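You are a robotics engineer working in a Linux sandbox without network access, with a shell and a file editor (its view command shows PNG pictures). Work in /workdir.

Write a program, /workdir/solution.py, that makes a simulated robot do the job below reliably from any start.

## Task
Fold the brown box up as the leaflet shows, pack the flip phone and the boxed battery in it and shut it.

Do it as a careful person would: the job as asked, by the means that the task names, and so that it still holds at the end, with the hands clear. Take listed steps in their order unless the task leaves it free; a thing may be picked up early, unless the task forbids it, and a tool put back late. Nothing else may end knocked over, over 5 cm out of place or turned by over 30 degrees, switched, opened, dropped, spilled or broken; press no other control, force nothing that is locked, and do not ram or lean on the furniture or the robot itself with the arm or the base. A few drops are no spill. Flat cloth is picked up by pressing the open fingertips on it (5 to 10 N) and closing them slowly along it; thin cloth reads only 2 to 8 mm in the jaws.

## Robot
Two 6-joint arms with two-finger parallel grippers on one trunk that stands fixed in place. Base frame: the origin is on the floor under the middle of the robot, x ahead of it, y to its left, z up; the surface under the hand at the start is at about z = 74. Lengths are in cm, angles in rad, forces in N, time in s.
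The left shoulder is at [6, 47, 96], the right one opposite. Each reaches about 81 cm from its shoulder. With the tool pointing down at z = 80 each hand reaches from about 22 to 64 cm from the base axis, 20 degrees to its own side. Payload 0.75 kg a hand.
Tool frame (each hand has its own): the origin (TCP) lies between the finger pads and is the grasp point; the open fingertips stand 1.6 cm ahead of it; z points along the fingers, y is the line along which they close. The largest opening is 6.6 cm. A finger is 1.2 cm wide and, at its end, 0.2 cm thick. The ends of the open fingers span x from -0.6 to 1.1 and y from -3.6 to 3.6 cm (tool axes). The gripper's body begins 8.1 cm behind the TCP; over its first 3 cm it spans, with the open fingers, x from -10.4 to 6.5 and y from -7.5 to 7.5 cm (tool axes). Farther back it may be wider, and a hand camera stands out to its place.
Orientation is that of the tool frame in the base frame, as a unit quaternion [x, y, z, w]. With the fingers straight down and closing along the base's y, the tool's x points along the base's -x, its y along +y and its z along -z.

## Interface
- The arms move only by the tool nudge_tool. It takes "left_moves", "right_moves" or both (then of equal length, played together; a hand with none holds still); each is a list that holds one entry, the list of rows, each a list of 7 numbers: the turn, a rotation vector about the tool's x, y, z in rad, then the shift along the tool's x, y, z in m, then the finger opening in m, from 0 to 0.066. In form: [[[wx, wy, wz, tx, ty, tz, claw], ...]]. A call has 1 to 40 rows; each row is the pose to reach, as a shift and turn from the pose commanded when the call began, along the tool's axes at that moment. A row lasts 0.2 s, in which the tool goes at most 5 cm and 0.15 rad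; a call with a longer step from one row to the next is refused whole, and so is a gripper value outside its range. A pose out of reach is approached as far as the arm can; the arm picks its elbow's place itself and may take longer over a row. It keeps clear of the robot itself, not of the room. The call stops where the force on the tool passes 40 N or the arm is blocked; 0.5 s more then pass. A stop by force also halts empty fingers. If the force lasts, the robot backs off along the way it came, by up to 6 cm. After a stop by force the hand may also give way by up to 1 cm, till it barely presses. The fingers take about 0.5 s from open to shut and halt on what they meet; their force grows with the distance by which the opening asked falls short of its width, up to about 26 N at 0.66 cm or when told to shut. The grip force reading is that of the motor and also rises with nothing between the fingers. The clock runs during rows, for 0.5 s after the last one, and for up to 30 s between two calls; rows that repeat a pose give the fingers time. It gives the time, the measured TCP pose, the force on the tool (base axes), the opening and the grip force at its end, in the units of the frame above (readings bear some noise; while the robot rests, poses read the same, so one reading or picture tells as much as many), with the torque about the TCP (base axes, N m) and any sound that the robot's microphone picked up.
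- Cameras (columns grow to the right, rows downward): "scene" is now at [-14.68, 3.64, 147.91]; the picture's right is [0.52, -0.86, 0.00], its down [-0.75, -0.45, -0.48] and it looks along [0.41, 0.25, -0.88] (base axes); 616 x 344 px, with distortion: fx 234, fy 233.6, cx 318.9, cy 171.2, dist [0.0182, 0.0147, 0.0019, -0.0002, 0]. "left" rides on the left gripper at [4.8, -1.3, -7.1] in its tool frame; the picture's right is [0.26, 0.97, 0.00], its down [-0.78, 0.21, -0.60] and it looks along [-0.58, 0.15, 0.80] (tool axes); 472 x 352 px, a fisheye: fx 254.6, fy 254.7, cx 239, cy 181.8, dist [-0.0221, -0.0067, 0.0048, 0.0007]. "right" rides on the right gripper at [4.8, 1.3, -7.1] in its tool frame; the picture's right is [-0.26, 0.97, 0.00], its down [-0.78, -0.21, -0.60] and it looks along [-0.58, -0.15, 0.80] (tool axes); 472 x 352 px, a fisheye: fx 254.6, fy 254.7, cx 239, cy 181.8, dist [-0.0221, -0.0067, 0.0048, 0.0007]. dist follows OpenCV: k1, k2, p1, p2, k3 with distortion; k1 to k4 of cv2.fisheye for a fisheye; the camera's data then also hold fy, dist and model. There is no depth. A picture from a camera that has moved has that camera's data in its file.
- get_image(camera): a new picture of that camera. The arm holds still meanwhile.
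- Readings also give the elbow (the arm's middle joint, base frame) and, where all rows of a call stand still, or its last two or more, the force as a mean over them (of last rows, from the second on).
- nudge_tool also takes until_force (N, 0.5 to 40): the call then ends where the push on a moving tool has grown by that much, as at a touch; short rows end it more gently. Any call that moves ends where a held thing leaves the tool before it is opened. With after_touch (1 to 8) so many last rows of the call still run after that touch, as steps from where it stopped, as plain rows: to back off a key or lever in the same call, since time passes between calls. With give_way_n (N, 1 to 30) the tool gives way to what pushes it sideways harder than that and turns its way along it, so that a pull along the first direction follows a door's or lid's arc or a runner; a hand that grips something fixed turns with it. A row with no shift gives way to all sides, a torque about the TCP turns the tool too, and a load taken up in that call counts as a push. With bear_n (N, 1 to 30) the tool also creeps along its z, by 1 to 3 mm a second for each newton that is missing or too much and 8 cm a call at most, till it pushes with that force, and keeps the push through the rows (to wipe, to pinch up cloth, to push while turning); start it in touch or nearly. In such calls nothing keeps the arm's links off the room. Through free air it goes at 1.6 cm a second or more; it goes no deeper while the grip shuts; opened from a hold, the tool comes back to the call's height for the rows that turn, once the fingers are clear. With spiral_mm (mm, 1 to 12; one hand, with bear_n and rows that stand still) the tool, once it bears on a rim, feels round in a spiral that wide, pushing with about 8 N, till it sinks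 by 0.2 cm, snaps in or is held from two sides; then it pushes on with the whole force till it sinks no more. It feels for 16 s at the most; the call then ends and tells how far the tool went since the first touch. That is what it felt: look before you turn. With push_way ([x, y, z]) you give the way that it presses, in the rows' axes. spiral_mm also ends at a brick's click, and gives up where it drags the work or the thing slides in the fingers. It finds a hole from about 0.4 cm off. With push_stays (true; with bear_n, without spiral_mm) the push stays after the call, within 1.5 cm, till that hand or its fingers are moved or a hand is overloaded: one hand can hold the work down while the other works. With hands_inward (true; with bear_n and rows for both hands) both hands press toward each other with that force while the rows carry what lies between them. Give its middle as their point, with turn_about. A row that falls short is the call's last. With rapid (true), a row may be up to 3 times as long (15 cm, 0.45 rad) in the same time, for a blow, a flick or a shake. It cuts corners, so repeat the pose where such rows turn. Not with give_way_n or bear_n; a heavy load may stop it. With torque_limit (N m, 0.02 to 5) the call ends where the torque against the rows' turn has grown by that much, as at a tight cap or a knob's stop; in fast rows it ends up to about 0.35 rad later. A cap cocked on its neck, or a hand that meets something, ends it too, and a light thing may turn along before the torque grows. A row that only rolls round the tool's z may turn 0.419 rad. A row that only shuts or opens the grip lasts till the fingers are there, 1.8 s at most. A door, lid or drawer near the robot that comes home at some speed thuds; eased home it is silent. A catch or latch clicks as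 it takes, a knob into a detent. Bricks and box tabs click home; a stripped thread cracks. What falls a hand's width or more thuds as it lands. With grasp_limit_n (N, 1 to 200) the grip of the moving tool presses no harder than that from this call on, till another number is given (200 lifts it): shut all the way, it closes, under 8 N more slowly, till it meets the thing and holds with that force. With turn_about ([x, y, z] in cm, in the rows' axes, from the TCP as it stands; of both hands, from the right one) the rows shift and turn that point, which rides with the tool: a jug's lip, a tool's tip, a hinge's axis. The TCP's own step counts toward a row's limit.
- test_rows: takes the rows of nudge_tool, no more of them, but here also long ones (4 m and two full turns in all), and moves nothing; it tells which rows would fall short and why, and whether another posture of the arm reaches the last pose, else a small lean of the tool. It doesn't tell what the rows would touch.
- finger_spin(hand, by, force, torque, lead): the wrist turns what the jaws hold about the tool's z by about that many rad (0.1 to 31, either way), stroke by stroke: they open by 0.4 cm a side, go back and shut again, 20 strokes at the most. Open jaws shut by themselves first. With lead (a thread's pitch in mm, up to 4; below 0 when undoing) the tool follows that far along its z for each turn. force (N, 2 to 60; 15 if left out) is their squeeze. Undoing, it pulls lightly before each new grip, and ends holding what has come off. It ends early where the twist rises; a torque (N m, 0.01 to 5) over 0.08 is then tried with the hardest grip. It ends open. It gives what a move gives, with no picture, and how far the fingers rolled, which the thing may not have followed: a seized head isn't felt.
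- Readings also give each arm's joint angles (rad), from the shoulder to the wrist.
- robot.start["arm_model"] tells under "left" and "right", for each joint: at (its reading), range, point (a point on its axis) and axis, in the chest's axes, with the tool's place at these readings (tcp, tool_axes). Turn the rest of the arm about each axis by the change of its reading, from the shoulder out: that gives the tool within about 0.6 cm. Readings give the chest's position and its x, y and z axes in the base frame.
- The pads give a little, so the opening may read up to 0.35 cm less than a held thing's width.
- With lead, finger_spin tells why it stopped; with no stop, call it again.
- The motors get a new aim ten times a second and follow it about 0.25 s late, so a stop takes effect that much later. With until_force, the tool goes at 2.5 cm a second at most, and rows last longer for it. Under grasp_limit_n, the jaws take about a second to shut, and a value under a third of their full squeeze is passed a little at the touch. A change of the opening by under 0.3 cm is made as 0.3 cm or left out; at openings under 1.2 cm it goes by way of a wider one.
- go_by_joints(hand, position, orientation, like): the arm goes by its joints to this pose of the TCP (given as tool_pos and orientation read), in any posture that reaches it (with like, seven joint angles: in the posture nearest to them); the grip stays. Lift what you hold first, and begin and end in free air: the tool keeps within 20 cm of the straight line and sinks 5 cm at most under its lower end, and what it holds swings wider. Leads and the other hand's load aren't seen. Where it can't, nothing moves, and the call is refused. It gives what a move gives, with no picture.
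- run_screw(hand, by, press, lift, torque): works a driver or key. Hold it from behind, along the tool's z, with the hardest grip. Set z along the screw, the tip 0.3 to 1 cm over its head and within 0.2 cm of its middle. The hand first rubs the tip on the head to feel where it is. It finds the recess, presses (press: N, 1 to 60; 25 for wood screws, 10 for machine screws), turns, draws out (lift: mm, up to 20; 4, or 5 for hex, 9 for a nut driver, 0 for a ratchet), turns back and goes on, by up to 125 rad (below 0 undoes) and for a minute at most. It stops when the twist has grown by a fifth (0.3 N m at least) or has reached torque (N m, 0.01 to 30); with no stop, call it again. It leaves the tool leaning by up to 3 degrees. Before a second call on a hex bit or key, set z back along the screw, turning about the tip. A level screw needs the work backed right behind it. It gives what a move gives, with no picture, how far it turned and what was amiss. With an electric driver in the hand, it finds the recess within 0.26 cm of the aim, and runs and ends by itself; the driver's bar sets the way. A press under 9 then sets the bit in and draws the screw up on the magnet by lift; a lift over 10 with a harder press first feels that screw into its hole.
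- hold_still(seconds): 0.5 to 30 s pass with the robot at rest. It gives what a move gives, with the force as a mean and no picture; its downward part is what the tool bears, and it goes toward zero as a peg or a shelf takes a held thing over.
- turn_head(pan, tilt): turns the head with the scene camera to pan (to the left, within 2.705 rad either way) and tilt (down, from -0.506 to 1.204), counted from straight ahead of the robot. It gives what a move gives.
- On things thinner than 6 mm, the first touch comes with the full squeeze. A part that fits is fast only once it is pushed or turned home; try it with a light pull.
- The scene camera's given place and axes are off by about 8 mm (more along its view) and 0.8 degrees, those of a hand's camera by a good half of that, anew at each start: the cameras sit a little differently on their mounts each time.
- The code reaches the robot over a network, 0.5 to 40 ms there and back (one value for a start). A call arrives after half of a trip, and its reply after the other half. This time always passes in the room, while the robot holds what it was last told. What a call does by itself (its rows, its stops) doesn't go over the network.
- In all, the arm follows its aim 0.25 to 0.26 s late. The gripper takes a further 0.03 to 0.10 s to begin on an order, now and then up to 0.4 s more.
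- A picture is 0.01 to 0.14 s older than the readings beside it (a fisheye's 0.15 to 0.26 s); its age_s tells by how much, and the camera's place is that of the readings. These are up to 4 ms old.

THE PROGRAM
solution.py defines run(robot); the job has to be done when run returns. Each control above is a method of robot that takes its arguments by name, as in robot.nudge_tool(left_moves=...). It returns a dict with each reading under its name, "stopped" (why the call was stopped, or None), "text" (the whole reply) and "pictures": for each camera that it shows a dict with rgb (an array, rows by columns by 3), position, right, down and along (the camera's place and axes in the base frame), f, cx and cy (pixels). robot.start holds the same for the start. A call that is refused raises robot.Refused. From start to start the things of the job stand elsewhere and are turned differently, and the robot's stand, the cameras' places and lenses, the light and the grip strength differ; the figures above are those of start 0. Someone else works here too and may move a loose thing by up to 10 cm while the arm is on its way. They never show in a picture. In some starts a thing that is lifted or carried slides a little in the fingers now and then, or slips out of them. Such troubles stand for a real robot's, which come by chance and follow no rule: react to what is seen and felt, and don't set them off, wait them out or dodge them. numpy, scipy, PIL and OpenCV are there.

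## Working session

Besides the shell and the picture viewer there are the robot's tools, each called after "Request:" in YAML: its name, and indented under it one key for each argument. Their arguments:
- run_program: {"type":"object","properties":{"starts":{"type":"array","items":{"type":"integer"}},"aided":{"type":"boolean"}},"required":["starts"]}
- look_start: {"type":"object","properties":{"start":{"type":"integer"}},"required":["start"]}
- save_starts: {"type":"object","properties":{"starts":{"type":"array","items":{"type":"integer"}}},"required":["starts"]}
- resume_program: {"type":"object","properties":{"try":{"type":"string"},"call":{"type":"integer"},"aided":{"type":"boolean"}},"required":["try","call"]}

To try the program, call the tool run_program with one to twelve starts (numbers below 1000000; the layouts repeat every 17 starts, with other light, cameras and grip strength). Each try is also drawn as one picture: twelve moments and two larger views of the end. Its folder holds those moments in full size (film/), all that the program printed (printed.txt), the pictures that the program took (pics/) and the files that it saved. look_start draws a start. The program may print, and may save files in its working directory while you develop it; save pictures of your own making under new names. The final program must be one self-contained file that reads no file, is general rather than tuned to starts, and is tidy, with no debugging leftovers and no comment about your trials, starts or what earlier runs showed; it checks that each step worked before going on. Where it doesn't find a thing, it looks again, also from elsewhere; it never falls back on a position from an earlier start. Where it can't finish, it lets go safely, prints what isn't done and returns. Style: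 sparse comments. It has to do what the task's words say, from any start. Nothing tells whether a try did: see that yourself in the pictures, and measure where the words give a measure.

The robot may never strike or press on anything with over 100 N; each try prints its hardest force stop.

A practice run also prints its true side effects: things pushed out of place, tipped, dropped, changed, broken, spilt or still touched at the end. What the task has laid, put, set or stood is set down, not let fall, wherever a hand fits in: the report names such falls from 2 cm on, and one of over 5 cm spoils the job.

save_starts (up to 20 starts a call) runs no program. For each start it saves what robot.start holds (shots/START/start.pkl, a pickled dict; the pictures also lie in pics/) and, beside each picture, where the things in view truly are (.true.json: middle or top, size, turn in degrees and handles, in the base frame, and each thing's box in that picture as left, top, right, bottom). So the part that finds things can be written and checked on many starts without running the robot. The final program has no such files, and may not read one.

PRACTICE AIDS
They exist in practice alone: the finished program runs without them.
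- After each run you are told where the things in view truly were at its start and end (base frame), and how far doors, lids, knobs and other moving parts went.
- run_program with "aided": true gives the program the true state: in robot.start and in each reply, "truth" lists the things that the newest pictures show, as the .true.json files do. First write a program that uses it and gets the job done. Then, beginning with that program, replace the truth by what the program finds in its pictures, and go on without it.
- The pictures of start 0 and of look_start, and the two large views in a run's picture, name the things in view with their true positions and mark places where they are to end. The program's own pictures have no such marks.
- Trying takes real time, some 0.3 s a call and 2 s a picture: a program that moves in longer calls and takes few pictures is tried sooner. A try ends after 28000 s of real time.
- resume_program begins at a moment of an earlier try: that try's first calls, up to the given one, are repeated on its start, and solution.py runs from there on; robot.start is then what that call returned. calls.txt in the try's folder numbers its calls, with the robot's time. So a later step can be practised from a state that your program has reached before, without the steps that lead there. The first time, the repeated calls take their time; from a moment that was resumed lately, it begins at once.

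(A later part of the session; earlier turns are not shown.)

```bash
cd /workdir && sed -n 1,420p src/d_job.py
```

```text
# ---------------------------------------------------------------- the job

TOUCH = 0.17
# where the box lies for each step: x, y and heading
SIDES_STATION, EARS_STATION, HEM_STATION = (31.5, 13, -2), (38.7, 3, 86), (38, 2, 86)
WING_STATION, FLAP_STATION, LID_STATION = (40, 3, 94), (38.5, 3, 74), (37.5, 3, 88)
PARK = {'left': aim(np.array([35.0, 40, 97]), slanted(heading(-15), 80), OPEN),
        'right': aim(np.array([32.0, -22, 93]), slanted(heading(45), 80), OPEN)}
# a point of the crease, the way into the flap, and the flap's length
FLAPS = {'left side': ((1.5, 9.15), (0, 1), 4.3), 'right side': ((1.5, -9.15), (0, -1), 4.3),
         'left lid wing': ((16.2, 8.73), (0, 1), 3.49), 'right lid wing': ((16.2, -8.73), (0, -1), 3.49),
         'lid flap': ((20.33, 0), (1, 0), 3.5), 'inner wall': ((-10.3, 0), (-1, 0), 4.39)}
BACK_EARS = 'left back ear', 'right back ear'
# back wall, lid, the finger's place on the lid, the tool's elevation and its opening
LID_SWING = ((27, 3, 8.5, 38, 0), (38, 6, 8.3, 36, 0), (55, 10, 8, 35, 0), (68, 18, 7.5, 35, 2), (80, 25, 6.5, 35, 3),
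             (90, 27, 6, 38, 5), (90, 40, 5.4, 41, OPEN), (89, 55, 5.3, 48, OPEN))
LID_STATES = [(('back wall', back, spread), ('lid', lid, spread), ('lid flap', flap, spread)) for back, lid, flap, spread
              in ((87, 93, 86, 2), (86, 75, 85, 5), (55, 52, 70, 8), (35, 18, 60, 8), (12, 0, 60, 8))]
HAND_CORNERS = np.array([(x, s * y, z) for x, y, z in ((2.8, 7.5, -7.5), (-2.8, 7.5, -7.5), (6.8, 2.5, -7.4),
                                                       (-12, 2.3, -9)) for s in (-1, 1)])


def strain(hand, aims, margin=0.0):
    """How awkward a run of aims is at its worst: wrist angles, stretch, nearness to the stand and the bench's back."""
    q, worst = hand.chain.posture(aims[0].p, aims[0].R, hand.q), 0
    for p, R, *_ in aims:
        q, error = (None, 1) if q is None else hand.chain.inverse(p, R, q)
        x, y, z = (p + HAND_CORNERS @ R.T).T
        stand = np.minimum(21.5 - x, 86 - z).max()
        stretch = max(norm(p - 20 * R[:, 2] + UP * up - hand.chain.points[1]) for up in (0, 8))
        if error > 0.02 or stand > 2 or stretch > 60:
            return np.inf
        cramped = max(0, stand + margin, *(x - 0.35 * (z - TABLE) - 57) / 2, *(y - 58))
        worst = max(worst, q[5] ** 2 + 30 * max(0, 0.45 - abs(q[4])) + 4 * max(0, stretch - 57.5) + 3 * cramped)
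    return worst


def polar(angle):
    return np.array([cos(angle), sin(angle)])


def inner_wall_point(front, fold, reach=3.0):
    """u and z on the outside of the inner wall, with the front wall and both hem creases turned so far."""
    way = 4.33 * polar(front) + 0.64 * polar(front + fold / 2) + reach * polar(front + fold)
    return (way + CARD / 2 * polar(front + fold - 90)) * [-1, 1] + [-5.65, CARD / 2]


def lid_point(back, lid, reach):
    return [5.65, CARD / 2] + 4.34 * polar(back) + reach * polar(back + lid) + CARD / 2 * polar(back + lid - 90)


def flap_point(back, lid, flap, off):
    way = 4.34 * polar(back) + 10.34 * polar(back + lid) + 2.4 * polar(back + lid + flap)
    return [5.65, CARD / 2] + way + (0.35 + off) * polar(back + lid + flap - 90)


class Job:
    def __init__(self, robot):
        self.rig = Rig(robot)
        self.left, self.right = self.rig.left, self.rig.right
        self.tracker = Tracker()
        self.casts = {name: table_cast(picture['rgb']) for name, picture in robot.start['pictures'].items()}
        self.places = {}
        self.held, self.foot = None, TIP
        self.creased, self.doubts = set(), ()

    # ---- the box as last seen

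    @property
    def axes(self):
        return rot(UP * self.tracker.x[2])

    @property
    def U(self):
        return self.axes[:, 0]

    @property
    def V(self):
        return self.axes[:, 1]

    def pose(self):
        return np.r_[self.tracker.x[:2], np.degrees(self.tracker.x[2])]

    def at(self, u, v, z=0.0):
        return np.r_[self.tracker.x[:2], TABLE + TOUCH] + self.axes @ (u, v, z)

    def local(self, points):
        return (points - self.at(0, 0)) @ self.axes

    def angle(self, *panels):
        return np.degrees(sum(self.tracker.x[self.tracker.index(panel)] for panel in panels))

    def expect(self, panel, angle, spread):
        self.tracker.assume(self.tracker.index(panel), rad(angle), rad(spread))

    def disturb(self, shift, *panels):
        self.tracker.loosen(np.arange(3), np.r_[shift, shift, rad(3 * shift)])
        for panel in panels:
            self.tracker.loosen(self.tracker.index(panel), rad(1.8))

    def card_points(self):
        blank = self.tracker.blank
        R, t = blank.place(self.tracker.x[SHAPE])
        return np.einsum('nij,nj->ni', R[blank.panel], blank.point) + t[blank.panel]

    def safe_height(self):
        return max(6.5, self.card_points()[:, 2].max() - TABLE + 2)

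    # ---- looking

    def view(self, hand=None):
        camera = hand.side if hand else 'scene'
        view = View(self.rig.robot.get_image(camera=camera)['pictures'][camera], self.casts[camera], hand)
        if hand:
            self.tracker.arm_moved(view)
        return view

    def track(self, views):
        for view in views:
            for thing, place in self.places.items():
                pixels = view.project(corners(thing, place, 0.4), *self.tracker.camera(view, self.tracker.x)[:2])
                if abs(pixels).max() < 1000:
                    cv2.fillConvexPoly(view.hidden, cv2.convexHull(pixels.astype(np.int32)), 1)
        x, P, shares = self.tracker.fit(views)
        shares = [share for share in shares if not np.isnan(share)]
        if not shares or min(shares) < 0.55:
            return False
        self.tracker.accept(views, x, P)
        for hand in self.left, self.right:
            hand.calibrate(*self.tracker.arm_errors(hand.side))
        return True

    def look(self, *hands, guesses=()):
        """Fit the box to new pictures of these hands and of the scene camera, from the guess that suits them best."""
        def evidence(guess):
            for expectation in guess:
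                self.expect(*expectation)
            return self.tracker.evidence(views, self.tracker.fit(views)[0], np.zeros(len(self.tracker.blank.names), bool))

        self.disturb(0.05)
        views = [self.view(hand) for hand in hands] + [self.view()]
        for expectation in max(guesses, key=evidence, default=()):
            self.expect(*expectation)
        if not (self.track(views) or self.find_box(views[-1]) and self.track(views)):
            raise Trouble('the box is not where it should be')
        return views

    def find_box(self, view):
        pose, share = self.tracker.search(view)
        if share < 0.35:
            return False
        self.tracker.assume(np.arange(3), pose, np.r_[1.2, 1.2, rad(4)])
        return self.track([view])

    def approach(self, hand, goal):
        """Go to an aim that depends on the box, look from there, and follow if the box lies elsewhere."""
        for _ in range(3):
            self.travel(hand, goal())
            self.look(hand)
            if norm(goal().p - hand.p) < 2.5:
                return
        raise Trouble('the box keeps moving')

    def travel(self, hand, goal):
        hand.travel(goal, self.safe_height())

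    def park(self, *hands):
        for hand in hands:
            if norm(hand.p - PARK[hand.side].p) > 2:
                hand.travel(PARK[hand.side], self.safe_height() + 4)

    def survey(self):
        for pan, tilt in (0.25, 0.95), (0.6, 1.0), (-0.1, 1.0):
            self.rig.call('turn_head', pan=pan, tilt=tilt)
            self.park(self.right, self.left)
            if self.find_box(self.view()):
                break
        else:
            raise Trouble('the box is not in sight')
        for hand, views in ((self.left, ((0, 85, -30), (25, 62, 0), (0, 85, 45), (-35, 52, 0), (-40, 52, -80), (10, 80, -50))),
                            (self.right, ((0, 70, 0), (-20, 55, 0), (0, 72, -50), (25, 55, 0), (25, 50, 80), (5, 72, 50)))):
            shoulder = hand.chain.points[1] * [1, 1, 0] + UP * TABLE
            way = self.at(2, 0) - shoulder
            target = shoulder + unit(way) * np.clip(norm(way), 45, 62)
            for swing, elevation, roll in views:
                R = slanted(unit(turn(UP, swing) @ way), elevation, roll)
                self.travel(hand, aim(target - R[:, 2] * 13 / sin(elevation), R, OPEN, tip=TIP))
                self.look(hand)
            self.park(hand)

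    # ---- moving the box

    def upright(self, hand, point, line):
        """The sense along a level line that suits the wrist for jaws pointing down, and the tool's axes."""
        inward = hand.chain.points[1] - point
        sense = 1 if frame(-UP, line)[:, 0] @ inward > 0 else -1
        return sense, frame(-UP, sense * line)

    def drag(self, hand, point, shift, force):
        """Press the shut fingers on a flat thing and slide it over the table; gives how far they went."""
        options = [turn(heading(a), lean) @ frame(-UP, heading(yaw)) for yaw in (45, 90, 135)
                   for lean, a in [(0, 0)] + [(lean, a) for lean in (15, 30) for a in range(0, 360, 60)]]
        costs = [strain(hand, [aim(p, R, tip=TIP) for p in (point, point + shift)], 3) + 8 * (1 + R[2, 2]) for R in options]
        if np.isinf(min(costs)):
            raise Trouble('a thing lies out of reach')
        R, down = options[np.argmin(costs)], -UP * force

        def tips(step, z, push=ZERO):
            return aim(point + step + UP * z, R, 0, push, TIP)

        self.travel(hand, tips(ZERO, 5.5))
        hand.path([tips(ZERO, 1)])
        hand.settle()
        hand.path([tips(ZERO, 0), tips(ZERO, 0, down)], step=0.6)
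        hand.path([tips(shift, 0, down + 0.2 * force * unit(shift))], step=1)
        shift = (hand.at(TIP) - point) * [1, 1, 0]
        hand.path([tips(shift, 0, down), tips(shift, 0.3), tips(shift, 6.5), aim(gap=OPEN)], touch=True, hold=3)
        return shift

    def slide_box(self, station):
        u, v, _ = np.clip(self.local(np.array([36, 20, 0])), (-1.5, -5, 0), (2.5, 5, 0))
        shift = np.r_[station[:2] - self.pose()[:2], 0]
        self.tracker.x[:2] += self.drag(self.left, self.at(u, v, CARD), shift, 9)[:2]
        self.disturb(1.0)
        self.look(self.left)

    @staticmethod
    def on_side(pose, sense, z, gap):
        """Jaws astride the left side, for a pose of the box."""
        across = heading(pose[2] + 90)
        return aim(np.r_[pose[:2], TABLE + 3.9 + z] + 9.2 * across, frame(-UP, sense * across), gap)

    def way_to(self, station, sense):
        start = self.pose()
        return [self.on_side(start + (station - start) * (f * f, f, f), sense, 0.3, 0) for f in np.linspace(0, 1, 9)]

    def carry_box(self, station, sense):
        """Take the box by its left side and bring it round, just clear of the table."""
        hand = self.left
        self.approach(hand, lambda: self.on_side(self.pose(), sense, 4.5, OPEN))
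        hand.path([self.on_side(self.pose(), sense, 3.2, 4.5)])
        hand.settle()
        hand.path([self.on_side(self.pose(), sense, 0, 4.5)], step=1.2)
        hand.path([aim(gap=0)], hold=4, touch=True, grasp_limit_n=200)
        if hand.width() < 0.08:
            self.expect('left side', 60, 25)
            raise Trouble('the jaws missed the side')
        hand.path(self.way_to(station, sense), step=1.2, swing=0.07, touch=True, hold=1)
        hand.path([self.on_side(station, sense, 0, 0), aim(gap=3.5)], touch=True, hold=3)
        hand.path([self.on_side(station, sense, 4.5, 3.5), aim(gap=OPEN)], touch=True, hold=3)
        self.tracker.x[:3] = *station[:2], rad(station[2])
        self.disturb(1.0, 'left side')
        self.look(hand)

    def move_box(self, station, within=1.5):
        """Pressing on the base slides the box; turning it needs a side that stands."""
        station, handle = np.array(station, float), self.angle('left side') > 68
        for _ in range(5):
            if (abs(self.pose() - station) / (1, 1, 3))[:2 + handle].max() < within:
                return
            self.park(self.right)
            cost, sense = min((strain(self.left, self.way_to(station, sense)), sense) for sense in (1, -1))
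            if handle and cost < np.inf:
                self.carry_box(station, sense)
            else:
                self.slide_box(station)
        raise Trouble('the box does not go to its place')

    def hold_down(self, hand, u, v, way, elevation, gap, force=15):
        tip = np.array([0.74, 0, 1.6])

        def tips(z, push=0):
            return aim(self.at(u, v, CARD + z), slanted(way * self.U, elevation), gap, -UP * push, tip)

        self.approach(hand, lambda: tips(7))
        hand.path([tips(1.2)])
        hand.settle()
        hand.path([tips(0), tips(0, force)], step=0.6)
        self.disturb(0.2)

    def let_go(self, hand):
        hand.shift(UP * 0.3, UP * 8)

    # ---- sides, wings and flap

    def bend(self, hand, name, goal, dwell, count):
        """One pass: the inner finger presses beside the crease while the outer one brings the flap up."""
        crease, way, length = FLAPS[name]
        panels, pitch = (('wall top', name), 14) if name == 'inner wall' else ((name,), 0)
        sense = self.upright(hand, self.at(*crease), self.axes @ (*way, 0))[0]
        # joint friction takes up part of the push where the hand leans toward its shoulder
        extra = max(-2, 7 * unit((self.at(*crease) - hand.chain.points[1])[:2]) @ self.axes[:2, :2] @ way)

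        def start():
            angle = max(self.angle(*panels), 0)
            edge = length * cos(angle) + CARD / 2 * sin(angle)
            return angle, edge, max(-length, edge + 0.55 - OPEN)

        def jaws(s, z, lean, gap, squeeze=0, down=0, back=0):
            out = self.axes @ (*way, 0)
            R = turn(np.cross(out, UP), lean) @ turn(out, pitch) @ frame(-UP, sense * out)
            down += extra * ramp(lean, 0, 35) * down / 15
            return aim(self.at(*crease, z + 0.5 * sin(pitch)) + out * s, R, np.clip(gap - squeeze, 0, OPEN),
                       -UP * down - out * back, fingertip(-sense, gap))

        def felt():
            gap = hand.width()
            return (hand.at(fingertip(-sense, gap)) - self.at(*crease)) @ self.axes @ (*way, 0), gap

        def span(lean):
            high = max(0, length * sin(angle) - 0.2)
            return -s * cos(lean) + np.sqrt(max(length ** 2 - (high - s * sin(lean)) ** 2, 0))

        def on_face(fold):
            x, z = min(2.6, -0.68 * s) * polar(fold) + CARD / 2 * polar(fold - 90) - (s, CARD / 2)
            return np.degrees(np.arctan2(z, x)), np.hypot(x, z)

        def ready():
            return jaws(start()[2], 6.5, 0, OPEN)

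        if hand.adrift or norm(ready().p - hand.p) > 2.5 or hand.R[:, 1] @ ready().R[:, 1] < 0.9:
            self.approach(hand, ready)
        angle, edge, s = start()
        flat, low = angle < 9, angle < (30 if name.endswith('side') else 27)
        self.expect(name, *((angle + 4, 3.5) if pitch else (angle + 14, 18) if low else (max(angle, 0.54 * goal), 26)))
        first = (-3.2, -2.4, -4)[count % 3] if flat else -1
        back = flat * (2 if pitch and count % 2 == 0 else 6)
        hand.path([jaws(s, length * sin(angle) + 1.2, first, OPEN)])
        hand.settle()
        hand.path([jaws(s, CARD, first, OPEN), jaws(s, CARD, first, OPEN, down=12)], step=0.6)
        self.disturb(0.8 + back / 10)
        hand.path([jaws(s, CARD, first, edge - s, 0.7, 15, back)], hold=3,
                  grasp_limit_n=200 if flat else 12 if low else 16)
        s, gap = felt()
        if low:
            lean = 32 if flat or pitch else 40
            firm = flat and not pitch and (count > 0 or name == 'lid flap')
            # a hard squeeze makes the inner finger slide unless the rising flap already weighs on the hand
            hand.path([jaws(s, CARD, f, span(f), 1.3, 15, back) for f in np.arange(first + 1, 2)], hold=1,
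                      grasp_limit_n=12)
            hand.path([jaws(s, CARD, f, span(f), 1.3, 15 + 4 * firm, back * ramp(f - 10 * firm, 22, 8))
                       for f in np.r_[np.arange(2, 15, 1.5), np.linspace(17, lean, 6)]], hold=6,
                      grasp_limit_n=12 + 12 * firm)
        else:
            if name.endswith('side'):
                self.expect(name.replace('side', 'front ear'), -18, 9)
                self.expect(name.replace('side', 'back ear'), -18, 9)
            lean, narrow = on_face(min(goal, 120))
            gaps = [(f, max(span(f), narrow)) for f in np.linspace(0, lean, 9)[1:]]
            gaps += [(lean, g) for g in np.arange(gaps[-1][1] - 0.5, narrow, -0.5)]
            hand.path([jaws(s, CARD, f, g, min(0.6, g - narrow + 0.35), 15) for f, g in gaps])
            gaps = [on_face(fold) for fold in np.linspace(min(goal, 120), goal, 4)]
            hand.path([jaws(s, CARD, f, g, 0.35, 15) for f, g in gaps], hold=2, grasp_limit_n=200)
            lean = gaps[-1][0]
            self.rig.wait(dwell)
        s, gap = felt()
        hand.path([jaws(s, CARD, lean, g, down=8) for g in np.linspace(gap, OPEN, int((OPEN - gap) / 0.5) + 2)]
                  + [jaws(s, CARD, lean / 2, OPEN, down=8), jaws(s, CARD + 0.5, 5, OPEN), jaws(s, 6.5, 0, OPEN)],
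                  touch=True, hold=2)
        self.look(hand)

    def fold(self, name, station, goal, enough, dwell):
        """Creases keep about 0.6 of a bend, so each is bent well past its place, and farther if it springs back."""
        tries = 0
        for count in range(14):
            angle = self.angle(name)
            if angle > enough - min(1.5 * tries, 4.5):
                return
            tries += angle > 0.8 * enough
            self.move_box(station, 3 if count else 2)
            if name == 'lid flap' and not self.right.push.any():
                self.hold_hem()
            self.bend(self.left, name, goal + min(tries * max(enough - angle, 2), 10), dwell, count)
        raise Trouble(f'the {name} does not stay up')

    def fold_sides(self):
        x, y, angle = self.pose()
        nearest = 31.5 + 10 * max(sin(angle), 0) ** 2
        self.fold('left side', (max(nearest, min(x, 38)), np.clip(y, 12, 17), angle), 148, 86.5, 12)
        self.fold('right side', SIDES_STATION, 150, 86.5, 12)

    def fold_lid_flaps(self):
        self.fold('right lid wing', WING_STATION, 155, 90, 6)
        self.fold('left lid wing', FLAP_STATION, 155, 90, 6)
        self.fold('lid flap', FLAP_STATION, 108, 52, 3)
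        self.park(self.right)

    # ---- ears

    def ear_is_in(self, name):
        return name in self.creased and self.angle(name) > 82

    def fold_ear(self, hand, end, side, pitch):
        """Sweep an ear in with the outer finger, then clamp it toward its side with both."""
        wall = 'left side' if side > 0 else 'right side'
        name = wall[:-4] + ('front ear' if end < 0 else 'back ear')
        sense = self.upright(hand, self.at(0, 0), side * self.V)[0]

        def finger(place, z, gap, which):
            v = 9.15 + place[1] + min(z, 2.2) * cos(self.angle(wall))
            R = turn(end * self.V, pitch) @ frame(-UP, sense * side * self.V)
            return aim(self.at(end * (5.38 + place[0]), side * v, z), R, gap, tip=fingertip(which * sense, gap))

        def arc(fold, reach, thick=0.0):
            off = CARD / 2 + 0.5 * abs(sin(fold)) + thick * max(cos(fold), 0)
            return reach * polar(-fold) + off * polar(90 - fold)

        def spread(fold):
            return np.clip(1.3 - arc(fold, reach, 0.9)[1], 0.5, OPEN)

        def clamp(fold, slack):
            return finger(arc(fold, reach), 2.1, slack - arc(fold, reach)[1], -1)

        for _ in range(5):
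            if self.ear_is_in(name):
                return
            if self.angle(name) < 40:
                reach, z = (4.0, 1.3) if end < 0 else (3.2, 1.6)
                self.expect(name, self.angle(name), 5)
                self.approach(hand, lambda: finger(arc(self.angle(name), reach) + (0, 1.2), 6.5, 4.5, 1))
```

```bash
cd /workdir && sed -n 420,955p src/d_job.py | cut -c1-200 | head -c 29500
```

```text
                self.approach(hand, lambda: finger(arc(self.angle(name), reach) + (0, 1.2), 6.5, 4.5, 1))
                angle = self.angle(name)
                hand.path([finger(arc(angle, reach) + (0, 1.2), 5.5, 4.5, 1)])
                hand.settle()
                hand.path([finger(arc(angle, reach) + (0, 1.2), z, 4.5, 1)], step=1.5)
                self.expect(name, 52, 16)
                folds = np.r_[np.linspace(angle, 40, 7), np.linspace(40, 105, 7)]
                # the finger rises on its way, so that the ear does not drag on the base or catch in the slot
                hand.path([finger(arc(f, reach), z + 0.5 * ramp(f, 20, 90), 4.5, 1) for f in folds], touch=True, hold=1)
                hand.path([finger(arc(f, reach), z + 0.5, 4.5, 1) for f in (80, 60, 35)]
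                          + [finger(arc(30, reach), 6.5, 4.5, 1)], touch=True, hold=2)
            else:
                reach = 3.5 if end < 0 else 3.2
                if norm(finger(arc(30, reach), 6.5, 4.5, 1).p - hand.p) > 5:
                    self.approach(hand, lambda: finger(arc(30, reach), 6.5, 4.5, 1))
                angle = self.angle(name) - 20
                self.travel(hand, finger(arc(angle, reach, 0.9), 6.5, 0.5, -1))
                hand.path([finger(arc(angle, reach, 0.9), 1.7, 0.5, -1)], step=1.5)
                self.expect(name, 84, 11)
                hand.path([finger(arc(f, reach, 0.9), z, spread(f), -1)
                           for f, z in np.linspace((angle, 1.7), (100, 2.1), 6)], touch=True)
                hand.path([clamp(f, CARD / 2 + max(0, (125 - f) / 15)) for f in np.linspace(100, 155, 9)[1:]],
                          touch=True, hold=2, grasp_limit_n=15)
                self.rig.wait(4)
                self.creased.add(name)
                hand.path([clamp(f, 1) for f in np.linspace(155, 100, 5)[1:]]
                          + [finger(arc(75, reach), z, spread(100), -1) for z in (3, 6.5)], touch=True, hold=2)
            self.disturb(0.2, wall)
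            self.look(hand)
        raise Trouble(f'the {name} does not stay in')

    def fold_ears(self):
        for end, worker, holder, spot, pitches in ((-1, self.right, self.left, (9, -1.5, -1, 48), (18, 20)),
                                                   (1, self.left, self.right, (-8.5, 0, 1, 50), (12, 16))):
            which = ' front ear' if end < 0 else ' back ear'
            if self.ear_is_in('left' + which) and self.ear_is_in('right' + which):
                continue
            self.move_box(EARS_STATION)
            self.hold_down(holder, *spot, OPEN)
            for side, pitch in zip((1, -1), pitches):
                self.fold_ear(worker, end, side, pitch)
            self.let_go(holder)
            self.park(worker)

    # ---- front wall and hem

    def inner_finger(self):
        return np.sign(slanted(self.U, 45, 90)[:, 1] @ self.U)

    def lower_finger(self, place, elevation, gap=OPEN):
        return aim(self.at(place[0], 0, place[1]), slanted(self.U, elevation, 90), gap,
                   tip=fingertip(-self.inner_finger(), gap))

    def upper_finger(self, place, lean, gap, push=(0, 0)):
        return aim(self.at(place[0], 0, place[1]), slanted(self.U, 90 - lean, 90), gap,
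                   self.U * push[0] - UP * push[1], fingertip(self.inner_finger(), gap))

    def over_hem(self, gap, lean, z, down):
        """The jaws astride the front wall, with the inner finger's tip so high."""
        return self.upper_finger((-5.7 + gap * cos(lean), z), lean, gap, (0, down))

    def face_front_wall(self):
        """The left hand holds the base and the right one waits before the front wall."""
        self.move_box(HEM_STATION, 2)
        for count in range(6):
            if self.angle('front wall', 'wall top', 'inner wall') < 10.5:
                self.park(self.left)
                self.bend(self.right, 'inner wall', 0, 0, count)
                self.move_box(HEM_STATION, 2)
        self.travel(self.right, self.lower_finger((-16.5, 6.5), 50))
        self.hold_down(self.left, 2.2, 0, -1, 48, 2, 18)
        self.approach(self.right, lambda: self.lower_finger((-16.5, 6.5), 50))

    def raise_front_wall(self):
        """Slide a finger under the inner wall's edge and lift."""
        hand, lower = self.right, self.lower_finger
        hand.path([lower((-16, 1.3), 33)])
        hand.settle()
        hand.path([lower((-15.7, 0.15), 33), lower((-14.3, 0.15), 33)], step=0.5, touch=True)
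        self.expect('front wall', 40, 15)
        self.expect('wall top', 9, 2.5)
        hand.path([lower((-13.7, 0.8), 33), lower((-13, 2), 33), lower((-12.3, 3.2), 35)]
                  + [lower(inner_wall_point(front, 22, 2), 40, 4) for front in (35, 50, 65, 80)],
                  step=0.6, touch=True, hold=2)
        self.rig.wait(4)
        hand.path([lower(inner_wall_point(front, 15, 2), 42, 4) for front in (65, 45, 25)] + [lower((-15, 5), 45)],
                  touch=True, hold=2)
        self.disturb(0.3, 'inner wall')
        self.look(hand)
        if self.angle('front wall') < 28:
            raise Trouble('the front wall did not come up')

    def roll_hem(self):
        """The upper finger rolls the inner wall over while the lower one backs the front wall."""
        hand, finger = self.right, self.upper_finger
        upright, curl = self.angle('front wall'), min(self.angle('wall top', 'inner wall'), 100)
        point = inner_wall_point(upright, curl)
        hand.path([finger(point + (-2.5, curl / 60 - 0.6), 48, 4), finger(point + (0, curl / 150 - 0.4), 48, 4)],
                  touch=True)
        for panel, angle in ('front wall', 65), ('wall top', 50), ('inner wall', 45):
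            self.expect(panel, angle, 15)
        for front, fold, gap, push in ((68, 22, 4, (2, 0)), (78, 32, 5, (3, 1)), (84, 45, 6, (3, 2.5)),
                                       (86, 60, 6.2, (2.5, 3.5))):
            point = inner_wall_point(max(front, upright), max(fold, curl))
            hand.path([finger(point, 48, gap, push)], step=0.7, touch=True)
        point = inner_wall_point(88, 100)
        hand.path([finger(inner_wall_point(86, max(80, curl)), 38, 5.6, (1.5, 5)),
                   finger(point, 27, (point[0] + 5.9) / cos(27), (0, 6))], step=0.6, touch=True, grasp_limit_n=200)
        self.left.shift(UP * 0.4, self.U * 3 + UP * 3.5, self.U * 10 + UP * 8)
        hand.path([self.over_hem(3.6, 14, 3.7, 7), self.over_hem(3.3, 3, 3.0, 8)], step=0.4, hold=1)
        for down in 8, 13, 18:
            hand.path([self.over_hem(3, -2, 2.1, down)], step=0.4, hold=2)
            if self.local(hand.at(hand.tip))[2] < 2.7:
                return
        raise Trouble('the inner wall does not go down')

    def seat_hem(self):
        """Clamp the hem and rock it, so that the tabs find their slots."""
        hand = self.right
        for gap, z, down in (2.7, 1.6, 3), (2.2, 1.3, 0), (1.6, 1.2, 0):
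            hand.path([self.over_hem(gap, -2, z, down)], step=0.4, hold=2, touch=True)
        for lean, z, down in (-2, 1.2, 0), (-2, 0.8, 20), *((-12, 0.8, 20), (0, 0.8, 20)) * 4:
            hand.path([self.over_hem(0.92, lean, z, down)._replace(gap=0)], step=0.6, hold=2, touch=True)
            if self.rig.clicks >= 2 or hand.width() < 0.45:
                break
        hand.path([self.over_hem(0.92, -2, 1, 0)._replace(gap=0)], step=0.6, hold=1, touch=True)
        hand.path([self.over_hem(2.5, -2, 1.2, 0)], step=0.6, hold=2, touch=True)
        hand.shift(UP * 5.5, hold=2)
        self.disturb(0.8)
        if self.rig.clicks >= 2:
            self.expect_hem(81, 2)
            self.look(hand)
        else:
            self.look(hand, guesses=((('front wall', 87, 2.5), ('wall top', 76, 2.5), ('inner wall', 100, 2.5)),
                                     (('front wall', 55, 10), ('wall top', 52, 5), ('inner wall', 45, 15))))

    def expect_hem(self, top, spread):
        self.tracker.blank.close_hem()
        for panel in 'front wall', 'left side', 'right side', 'left front ear', 'right front ear':
            self.expect(panel, 89.7, spread / 2)
        self.expect('wall top', top, spread)
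        self.expect('inner wall', 179 - top, spread)

    def press_hem(self):
        hand = self.right

        def tips(z, down=0):
            return aim(self.at(-4.9, 0, 4.43 + z), slanted(self.U, 90), OPEN, -UP * down, TIP)

        self.approach(hand, lambda: tips(2.5))
        hand.path([tips(1)])
        hand.settle()
        hand.path([tips(0), tips(0, 15), tips(0, 27)], step=0.5, hold=2)
        hand.path([tips(0.5), tips(2.5)], touch=True, hold=2)
        self.expect_hem(91, 0.6)
        self.disturb(0.3)
        self.look(hand)

    def fold_front(self):
        for _ in range(3):
            if self.rig.clicks >= 2:
                break
            if self.angle('front wall') > 78 and self.angle('wall top', 'inner wall') > 150:
                self.approach(self.right, lambda: self.over_hem(2.7, -2, 6.5, 0))
            else:
                self.face_front_wall()
                if self.angle('front wall') < 28:
                    self.raise_front_wall()
                self.roll_hem()
            self.seat_hem()
        if self.rig.clicks < 2:
            raise Trouble('the tabs did not click home')
        self.press_hem()
        self.park(self.right)

    # ---- phone and battery

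    def hand_for(self, thing):
        return getattr(self, thing.hand)

    def lookouts(self, hand):
        """Pictures from one place after another."""
        yield self.view()
        self.park(self.right, self.left)
        yield self.view()
        for hand in hand, self.right if hand is self.left else self.left:
            home = PARK[hand.side]
            for x, y in (0, 0), (12, 0), (4, np.sign(10 - home.p[1]) * 20):
                self.travel(hand, home._replace(p=home.p + (x, y, 0)))
                yield self.view(hand)
            self.park(hand)

    def find(self, thing):
        self.places.pop(thing, None)
        for view in self.lookouts(self.hand_for(thing)):
            place, score = locate_finely(self.tracker, view, thing, (41, 15), (48, 90), TABLE)
            if score > (0.45 if view.hand else 0.33):
                self.places[thing] = place = place._replace(p=np.r_[place.p[:2], self.floor(place.p)])
                return place
        raise Trouble(f'the {thing.name} is not in sight')

    def floor(self, point):
        blank = self.tracker.blank
        reach, _ = blank.cast(*blank.place(self.tracker.x[SHAPE]), np.r_[point[:2], TABLE + 1], -UP[None])
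        return TABLE + CARD * np.isfinite(reach[0])

    def grip_axes(self, hand, source, target):
        """Tool axes for taking a thing, and its turn on the way to the target; None if no grip suits."""
        options = []
        for flip in 0, 180:
            spin = wrap(target.heading + flip - source.heading)
            for sense in (1, -1) * int(abs(spin) < 150):
                for lean in 0, 12, -12, 24, -24:
                    R = frame(-UP, sense * heading(source.heading + 90)) @ turn((0, 1, 0), lean)
                    way = [aim(source.p + (target.p - source.p) * f, turn(UP, spin * f) @ R, tip=TIP)
                           for f in np.linspace(0, 1, 5)]
                    options.append((strain(hand, way) + abs(lean) / 8, R, spin))
        cost, R, spin = min(options, key=lambda option: option[0])
        return (R, spin) if cost < 24 else None

    def pull_out(self, thing, place):
        """Slide a thing that cannot be gripped where it lies toward open table."""
        hand = self.hand_for(thing)
        way = (np.array([38, 40 if hand is self.left else -13, 0]) - place.p) * [1, 1, 0]
        along = heading(place.heading)
        point = place.p + along * np.clip(unit(way) @ along * 4, -1, 1) * (thing.length / 2 - 2) + UP * thing.height
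        self.drag(hand, point + UP * TOUCH, unit(way) * min(norm(way), 9), 6)
        self.park(hand)

    def sight(self, thing, place, floor, size=8):
        hand = self.hand_for(thing)
        place, score = locate_finely(self.tracker, self.view(hand), thing, place.p, (size, size), floor)
        if score < 0.45:
            self.places.pop(thing, None)
            raise Trouble(f'the {thing.name} is not where it should be')
        self.places[thing] = place
        return place

    def take(self, thing, target):
        """Grip the thing across its width; gives the turn that it needs."""
        hand, place = self.hand_for(thing), self.find(thing)
        for _ in range(6):
            grip = self.grip_axes(hand, place, target)
            if grip is None:
                self.pull_out(thing, place)
                place = self.find(thing)
                continue
            (R, spin), first = grip, place
            self.travel(hand, aim(place.p + UP * 7, R, OPEN, tip=TIP))
            near = self.sight(thing, place, place.p[2], 24)
            self.rig.wait(1)
            place = self.sight(thing, near, place.p[2], 24)
            change = wrap(place.heading - first.heading)
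            if norm(place.p - near.p) < 0.4 and norm(place.p - first.p) < 2 and abs(change) < 25:
                break
        else:
            raise Trouble(f'the {thing.name} cannot be taken')
        R, spin = turn(UP, change) @ R, spin - change
        boxed = place.p[2] > TABLE and self.angle('front wall') > 60
        gap = min(OPEN, thing.width + (0.9 if boxed else 1.8))
        hand.path([aim(place.p + UP * 5.5 if boxed else place.p + UP * 3, R, gap, tip=TIP)], hold=1)
        hand.settle()
        hand.path([aim(place.p + UP * 0.55, R, gap, tip=TIP)], step=1)
        hand.settle()
        hand.path([aim(gap=0)], hold=5, touch=True, grasp_limit_n=200)
        if abs(hand.width() - thing.width) > 0.45:
            raise Trouble(f'the jaws missed the {thing.name}')
        self.held, self.foot = (thing, place, R), (place.p - hand.at()) @ R * [1, 0, 1]
        return spin

    def carry(self, thing, goal, spin):
        """Carry low, rising only over the card; ends above the goal."""
        hand, card = self.hand_for(thing), self.card_points()
        source, R, aims = hand.at(self.foot), hand.R, []
        count = int(max(norm(goal - source) / 1.5, abs(spin) / 8)) + 2
        for f in np.linspace(0, 1, count):
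            point = source + (goal - source) * f
            near = norm((card - point)[:, :2], axis=1) < thing.length / 2 + 5.5
            point[2] = max([TABLE + 0.3, *card[near, 2]]) + 1.2
            aims.append(aim(point, turn(UP, spin * f) @ R, 0, tip=self.foot))
        hand.path(aims, step=1.5, swing=0.1, carry=True, hold=1)
        hand.settle()
        if hand.width() < thing.width - 0.6:
            raise Trouble(f'the {thing.name} slipped out')

    def check_grip(self, thing, spin):
        """Look whether the held thing has slid in the fingers; gives its place."""
        hand = self.hand_for(thing)
        place = Place(hand.at(self.foot), self.held[1].heading + spin)
        seen, score = locate_finely(self.tracker, self.view(hand), thing, place.p, (6, 6), place.p[2])
        if score > 0.45 and (norm(seen.p - place.p) > 0.8 or abs(sin(seen.heading - place.heading)) > 0.15):
            self.foot, place = self.foot + (seen.p - place.p) @ hand.R * [1, 0, 1], seen
        self.places[thing] = place
        return place

    def set_down(self, thing, point):
        hand = self.hand_for(thing)

        def over(z, gap=0.0):
            return aim(point + UP * z, hand.R, gap, tip=self.foot)

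        hand.path([over(0.5), over(-0.15)], step=0.5, touch=True, carry=True, hold=1)
        hand.path([over(0, thing.width + 0.8)], touch=True, hold=3)
        self.held = None
        hand.shift(UP * 6.5)
        hand.path([aim(gap=OPEN)], hold=2)

    def set_aside(self, thing, target):
        self.carry(thing, target.p, self.take(thing, target))
        self.set_down(thing, target.p)
        self.sight(thing, target, TABLE)
        self.park(self.hand_for(thing))

    def clear_table(self):
        spot = Place(np.array([51, -13.5, TABLE]), 90)
        if (corners(BATTERY, self.find(BATTERY))[:, :2] * [-1, 1] > [-48, -9.5]).any():
            self.set_aside(BATTERY, spot)
        if corners(PHONE, self.find(PHONE))[:, 1].min() < 35:
            self.set_aside(PHONE, Place(np.array([40, 42, TABLE]), 0))

    def packed(self, thing):
        if thing not in self.places:
            return False
        u, v, _ = self.local(corners(thing, self.places[thing])).T
        return abs(v).max() < 7.95 and -4.2 < u.min() and u.max() < 5.3

    def pack(self, thing, u, v, across, slide):
        hand = self.hand_for(thing)

        def target():
            return Place(self.at(u, v + slide, CARD - TOUCH), self.pose()[2] + across)

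        for _ in range(3):
            if self.packed(thing):
                break
            spin = self.take(thing, target())
            self.carry(thing, target().p, spin)
            place = self.check_grip(thing, spin)
            self.look(hand)
            R = turn(UP, (target().heading - place.heading + 90) % 180 - 90) @ hand.R
            for z in place.p[2], target().p[2] + 0.9:
                hand.path([aim(np.r_[target().p[:2], z], R, 0, tip=self.foot)], step=0.8, carry=True)
            hand.settle()
            self.set_down(thing, target().p - self.V * slide)
            self.sight(thing, target(), TABLE + CARD)
            self.disturb(0.4)
            for ear in BACK_EARS:
                self.expect(ear, self.angle(ear), 5)
            self.look(hand)
        if not self.packed(thing):
            raise Trouble(f'the {thing.name} does not lie well in the box')
        self.park(hand)

    def pack_things(self):
        if not any(map(self.packed, (PHONE, BATTERY))):
            self.move_box(LID_STATION)
            self.park(self.left)
        self.pack(BATTERY, 0.25, -4.9, 0, 0.4)
        self.pack(PHONE, 0.3, 2.1, 90, 1.2)

    # ---- lid

    def hold_hem(self):
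        """Lay the back of a finger on the front wall, with its tip clear of the seams."""
        hand = self.right

        def tip(z, forward=0, down=0):
            return aim(self.at(-4.1, 0, 4.4 + z), slanted(self.U, 37, 90), 0, self.U * forward - UP * down, TIP)

        self.approach(hand, lambda: tip(2.5))
        hand.path([tip(1)])
        hand.settle()
        hand.path([tip(0), tip(0, 2, 12), tip(0, 6, 18)], step=0.6)
        self.disturb(0.2)

    def lift_lid(self):
        """Swing lid and back wall up by a wing, so that they stay off the table."""
        hand = self.left

        def grip(swing, gap, z=0):
            wing = self.angle('right lid wing')
            point = self.axes @ (10.4, -8.63 - 2.8 * cos(wing), 2.8 * sin(wing))
            R = turn(-self.V, 0.35 * swing) @ turn(-self.U, wing - 88) @ frame(-UP, -self.V)
            return aim(self.at(5.65, 0, CARD / 2 + z) + turn(-self.V, swing) @ point, R, gap)

        self.approach(hand, lambda: grip(self.angle('back wall'), 3, 5))
        start = self.angle('back wall')
        hand.path([grip(start, 3, 3.2)])
        hand.settle()
        hand.path([grip(start, 3)], step=1.5)
        hand.path([grip(start, 0)], hold=3, grasp_limit_n=200, touch=True)
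        self.expect('back wall', 23, 8)
        hand.path([grip(a, 0) for a in np.linspace(start, 62, 9)[1:]], touch=True)
        self.rig.wait(4)
        hand.path([grip(a, 0) for a in np.linspace(62, 28, 5)[1:]] + [grip(28, 3)], touch=True, hold=2)
        hand.path([grip(28, 3, 6)], touch=True, hold=2)
        self.expect('lid', self.angle('lid') + 3, 7)
        self.disturb(0.5)
        self.look(hand)

    def on_lid(self, place, elevation, gap, push=(0, 0)):
        side = np.sign(slanted(-self.U, 45, -90)[2, 1])
        return aim(self.at(place[0], 0, place[1]), slanted(-self.U, elevation, -90), gap,
                   -self.U * push[0] - UP * push[1], fingertip(side, gap))

    def on_flap(self, back, lid, flap, off=0.0, push=(0, 0)):
        u, z = flap_point(back, lid, flap, off)
        return aim(self.at(u, 0, z), slanted(self.U, 50, 90), 0, self.U * push[0] - UP * push[1], TIP)

    def swing_lid(self):
        hand = self.left
        now = self.angle('back wall'), self.angle('lid')
        stages = [stage for stage in LID_SWING if stage[0] + stage[1] > min(sum(now), 135)]
        u, z = lid_point(*now, 10.34)
        self.travel(hand, self.on_lid((u + 4, z + 1), 40, 0))
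        if sum(now) < 45:
            z = max(2.3, z - 3.3)
            hand.path([self.on_lid((u + 3, z), 40, 0), self.on_lid((u - 1.6, z), 40, 0)], step=1.5)
        else:
            hand.path([self.on_lid(lid_point(*now, 7) + (2.5, 1), 40, 0)], step=1.5)
        self.expect('back wall', 50, 14)
        self.expect('lid', 35, 14)
        hand.path([self.on_lid(lid_point(back, lid, reach), elevation, gap, (2 * ramp(lid, 60, 27), 4 * ramp(lid, 25, 45)))
                   for back, lid, reach, elevation, gap in stages], step=1, hold=1)
        self.right.shift(UP * 0.3, UP * 1.3, UP * 1.8 - self.U * 6)
        self.right.path([aim(self.at(-11.2, 0, 12.5), slanted(self.U, 50, 90), 0, tip=TIP)])
        hand.path([self.on_lid(lid_point(87, 64, 5.5), 52, OPEN, (0, 3))], step=0.6, hold=1)
        self.expect('back wall', 90, 2.5)
        u, _, z = self.local(hand.at(hand.tip))
        self.expect('lid', np.degrees(np.arctan2(5.6 - u, z - 4.5)) - 1, 3)
        self.disturb(0.3)
        self.look(self.right)

    def tuck_flap(self):
        """The right finger bends the flap in behind the front wall while the left hand brings the lid down."""
        left, right = self.left, self.right
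        now = self.angle('back wall'), self.angle('lid'), self.angle('lid flap')
        right.path([self.on_flap(*now, 1.5)])
        right.settle()
        right.path([self.on_flap(*now)], step=0.5, touch=True)
        for back, lid, flap, push, counter in ((86, 67, 85, (3, 2), 2), (84, 70, 102, (5.5, 3), 4.5),
                                               (84, 76, 101, (5.5, 3), 4.5), (85, 82, 97, (5.5, 3), 4.5)):
            self.rig.drive({right: [self.on_flap(back, lid, flap, 0, push)],
                            left: [self.on_lid(lid_point(back, lid - 1, 5.5), 52 + 0.8 * (lid - 64),
                                               OPEN - 0.02 * (lid - 64), (counter, 1))]}, step=0.4, hold=1)
        self.rig.drive({right: [aim(right.p - self.U * u + UP * z, right.R) for u, z in ((1.5, 0.5), (3, 2))],
                        left: [self.on_lid(lid_point(87, 82, 5.5), 66, 6.3, (0, 5))]}, step=0.6, touch=True)

    def press_lid(self):
        hand = self.left

        def tips(z, down=0):
            return self.on_lid(lid_point(88, 92, 5.6) + (0.3 * z, z), 75, 6.4, (0, down))

        if not hand.push.any():
            self.travel(hand, tips(4))
        for force in 8, 16:
            hand.path([tips(0, force)], step=0.4, hold=1)
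        self.rig.wait(10)
        hand.path([tips(0), tips(1), tips(6)], step=0.5, touch=True, hold=2)
        self.disturb(0.4)
        self.rig.wait(4)
        self.look(hand, self.right, guesses=LID_STATES[:3])

    def shut(self):
        self.doubts = LID_STATES
        if self.angle('back wall', 'lid') < 152:
            self.hold_hem()
            for _ in range(3):
                if self.angle('back wall') < 17:
                    self.lift_lid()
            if self.angle('back wall') < 12:
                raise Trouble('the back wall does not come up')
            self.swing_lid()
            self.tuck_flap()
        self.press_lid()
        if self.angle('back wall', 'lid') < 174:
            raise Trouble('the lid does not stay shut')

    # ---- the whole

    def put_back(self):
        (thing, place, R), self.held = self.held, None
        hand = self.hand_for(thing)
        if hand.width() > thing.width - 0.6:
            self.carry(thing, place.p, np.degrees(rotvec(R @ hand.R.T)[2]))
            self.set_down(thing, place.p)

    def withdraw(self):
        """Put down what is held, ease off, draw both hands back along their fingers and park them."""
        if self.held:
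            with suppress(Trouble):
                self.put_back()
        for hand in self.right, self.left:
            if lowest(hand.p, hand.R, hand.gap) < self.safe_height():
                with suppress(Trouble):
                    hand.path([aim(hand.at(), hand.R, hand.gap)], touch=True)
                    hand.path([aim(gap=OPEN if hand.width() > 0.1 else 0)], hold=2, touch=True)
                    hand.shift(UP - 4 * hand.R[:, 2], UP * 5 - 4 * hand.R[:, 2])
        for hand in self.right, self.left:
            with suppress(Trouble):
                self.park(hand)

    def steps(self):
        return (('finding the box', self.survey), ('clearing the table', self.clear_table),
                ('folding the sides', self.fold_sides), ('folding the ears', self.fold_ears),
                ('folding the front wall', self.fold_front), ('folding the wings and the flap', self.fold_lid_flaps),
                ('packing', self.pack_things), ('shutting the lid', self.shut))

    def attempt(self, step):
        for tries_left in range(7, -1, -1):
            try:
                return step()
            except Trouble as trouble:
                if not tries_left:
                    raise Failure(str(trouble))
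                self.recover()

    def recover(self):
        self.withdraw()
        if self.tracker.found:
            self.disturb(1.5)
            with suppress(Trouble):
                self.look(self.left, self.right, guesses=self.doubts)


def run(robot):
    job = Job(robot)
    steps = job.steps()
    for done, (_, step) in enumerate(steps):
        try:
            job.attempt(step)
        except Failure as reason:
            print(f'Not done: {", ".join(name for name, _ in steps[done:])} ({reason}).')
            break
    job.withdraw()
```

```bash
cd /workdir && cat src/c_things.py dev/build.py dev/sum.sh dev/seg.sh dev/sub.py
```

```text
# ---------------------------------------------------------------- the things to pack

Thing = namedtuple('Thing', 'name hand length width height marks')
Place = namedtuple('Place', 'p heading')

# marks on the top face: colour class, weight, and the rectangle along and across the thing
PHONE = Thing('flip phone', 'left', 10.2, 5.1, 1.8, (
    ('purple', -0.3, -5.7, 6.4, 3.5), ('purple', 1, -4.6, 5.4, 2.5), ('purple', -1, -2.45, 0.75, 1.45),
    ('dark', 1, -2.45, 0.75, 1.45)))
BATTERY = Thing('boxed battery', 'right', 7.0, 4.2, 1.6, (
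    ('teal', -0.6, -3.5, 4.5, 3.1), ('teal', 1, 2.1, 3.5, 2.1),
    ('dark', -0.4, -1.6, 2.0, 1.7), ('dark', 1, -0.95, 1.3, 0.9)))


def corners(thing, place, margin=0.0):
    along, across = heading(place.heading), heading(place.heading + 90)
    return np.array([place.p + along * a * (thing.length / 2 + margin) + across * b * (thing.width / 2 + margin)
                     + UP * z for a in (-1, 1) for b in (-1, 1) for z in (0, thing.height)])


def stencils(thing, angle, per_cm):
    half = int((thing.length / 2 + 2) * per_cm)
    x, y = np.mgrid[-half:half + 1, -half:half + 1] / per_cm
    along, across = x * cos(angle) + y * sin(angle), y * cos(angle) - x * sin(angle)
    layers = {}
    for colour, weight, a, b, side in thing.marks:
        depth = np.minimum(np.minimum(along - a, b - along), side - abs(across))
        cover = ramp(depth * per_cm, -0.5, 0.5)
        layers[colour] = (layers.get(colour, 0) * (1 - cover) + weight * cover).astype(np.float32)
    return layers


def locate(tracker, view, thing, centre, size, floor, headings, per_cm):
    """Best match of the thing's top face in a level window: its place and a score of up to 1."""
    count, blobs = cv2.connectedComponents((view.dark > 0.5).astype(np.uint8))
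    fingers = np.isin(blobs, blobs[-1][blobs[-1] > 0]) if view.hand else np.zeros(blobs.shape, bool)
    clear = 1 - cv2.dilate(fingers.astype(np.float32), np.ones((5, 5)))
    size = np.add(size, thing.length + 4)
    layers = {}
    for colour in {mark[0] for mark in thing.marks}:
        layers[colour], points = tracker.top_view(view, getattr(view, colour) * clear, centre, size,
                                                  floor + thing.height, per_cm)
    best = (-np.inf,)
    for angle in headings:
        masks = stencils(thing, angle, per_cm)
        scores = [cv2.matchTemplate(layers[c], m, cv2.TM_CCORR) / m[m > 0].sum() for c, m in masks.items()]
        score = (sum(scores) + np.minimum(*scores)) / 3
        i, j = np.unravel_index(score.argmax(), score.shape)
        half = (len(points) - len(score)) // 2
        best = max(best, (score[i, j], *points[i + half, j + half, :2], angle))
    return Place(np.array([best[1], best[2], floor]), best[3]), best[0]


def locate_finely(tracker, view, thing, centre, size, floor):
    place, _ = locate(tracker, view, thing, centre, size, floor, range(0, 360, 10), 3)
    return locate(tracker, view, thing, place.p, (1.6, 1.6), floor, place.heading + np.arange(-10, 11, 2), 8)


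# build.py [clean] | [fix=N] [trouble=N] [from=RUN:MARK] [plan='expr with s, steps']
import sys,glob,pickle,base64,zlib,py_compile
A=dict(a.split('=',1) if '=' in a else (a,1) for a in sys.argv[1:])
src=''.join(open(f).read() for f in sorted(glob.glob('/workdir/src/?_*.py')))
if 'clean' not in A:
    saved=None
    if 'from' in A:
        saved=[]
        for one in A['from'].split(','):
            run,mk=one.split(':'); run=sorted(glob.glob(f'/workdir/runs/{run}*'))[0]; b=pickle.load(open(run+'/marks.pkl','rb'))[mk]; saved.append(base64.b64encode(b))
            print(run.split('/')[-1],'call',pickle.loads(zlib.decompress(b))['n'])
    src+=open('/workdir/dev/hooks.py').read()+f"FIX={A.get('fix',0)}; MAXTROUBLE={A.get('trouble',99)}; PLAN=lambda s,steps: {A.get('plan','steps')}\nSAVED={saved!r}\n"
    if 'extra' in A: src+=open(A['extra']).read()
open('/workdir/solution.py','w').write(src); compile(src,'solution.py','exec')
#!/bin/bash
for d in /workdir/runs/$1*; do echo "== $(basename $d)"; grep -E "TROUBLE|FAILED|CRASH|END|GAVE|   ! .*(limit|block|reach|thud|crack)" $d/out.txt | sed -E "s/'where:[0-9]+', //g; s/\(the readings.*one//; s/; the commanded pose is now the measured one//; s/'//g" | cut -c1-${2:-190} | head -${3:-9}
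python3 - $d <<'PY'
import re,sys
n={}; cur=None
for l in open(sys.argv[1]+'/out.txt'):
    m=re.match(r'MARK (fold_(?:ls|rs|rlW|llW|lf|front))\.',l)
    if m: cur=m[1][5:]
    if re.match(r'LOOK\d+ \S+ \S*bend:\d+ ',l): n[cur]=n.get(cur,0)+1
print('   passes',n)
PY
done
#!/bin/bash
# seg.sh RUN FROMCALL TOCALL [width]
f=$(ls -d /workdir/runs/$1* | head -1)
awk -v a=$2 -v b=$3 '{ if (match($0,/#[0-9]+/)) n=substr($0,RSTART+1,RLENGTH-1)+0; if (n>=a && n<=b) print }' $f/out.txt | grep -v "settle:" | sed -E 's/^(#[0-9]+|LOOK[0-9]+ #[0-9]+|SIGHT[0-9]+ #[0-9]+) [^ ]*\/([a-z_]+:[0-9]+) /\1 \2 /; s/\[ +/[/g; s/ +/ /g; s/\. / /g; s/\.\]/]/g' | cut -c1-${4:-150}
A,B,C,D='/workdir/src/a_motion.py','/workdir/src/b_vision.py','/workdir/src/c_things.py','/workdir/src/d_job.py'
def sub(f, a, b, n=1):
    s=open(f).read(); assert s.count(a)>=1, (f,a); assert n!=1 or s.count(a)==1,(f,a,s.count(a)); open(f,'w').write(s.replace(a,b))
def between(f, a, b, new):
    s=open(f).read(); assert s.count(a)==1,(a,s.count(a)); i=s.index(a); j=s.index(b,i); open(f,'w').write(s[:i]+new+s[j:])
```

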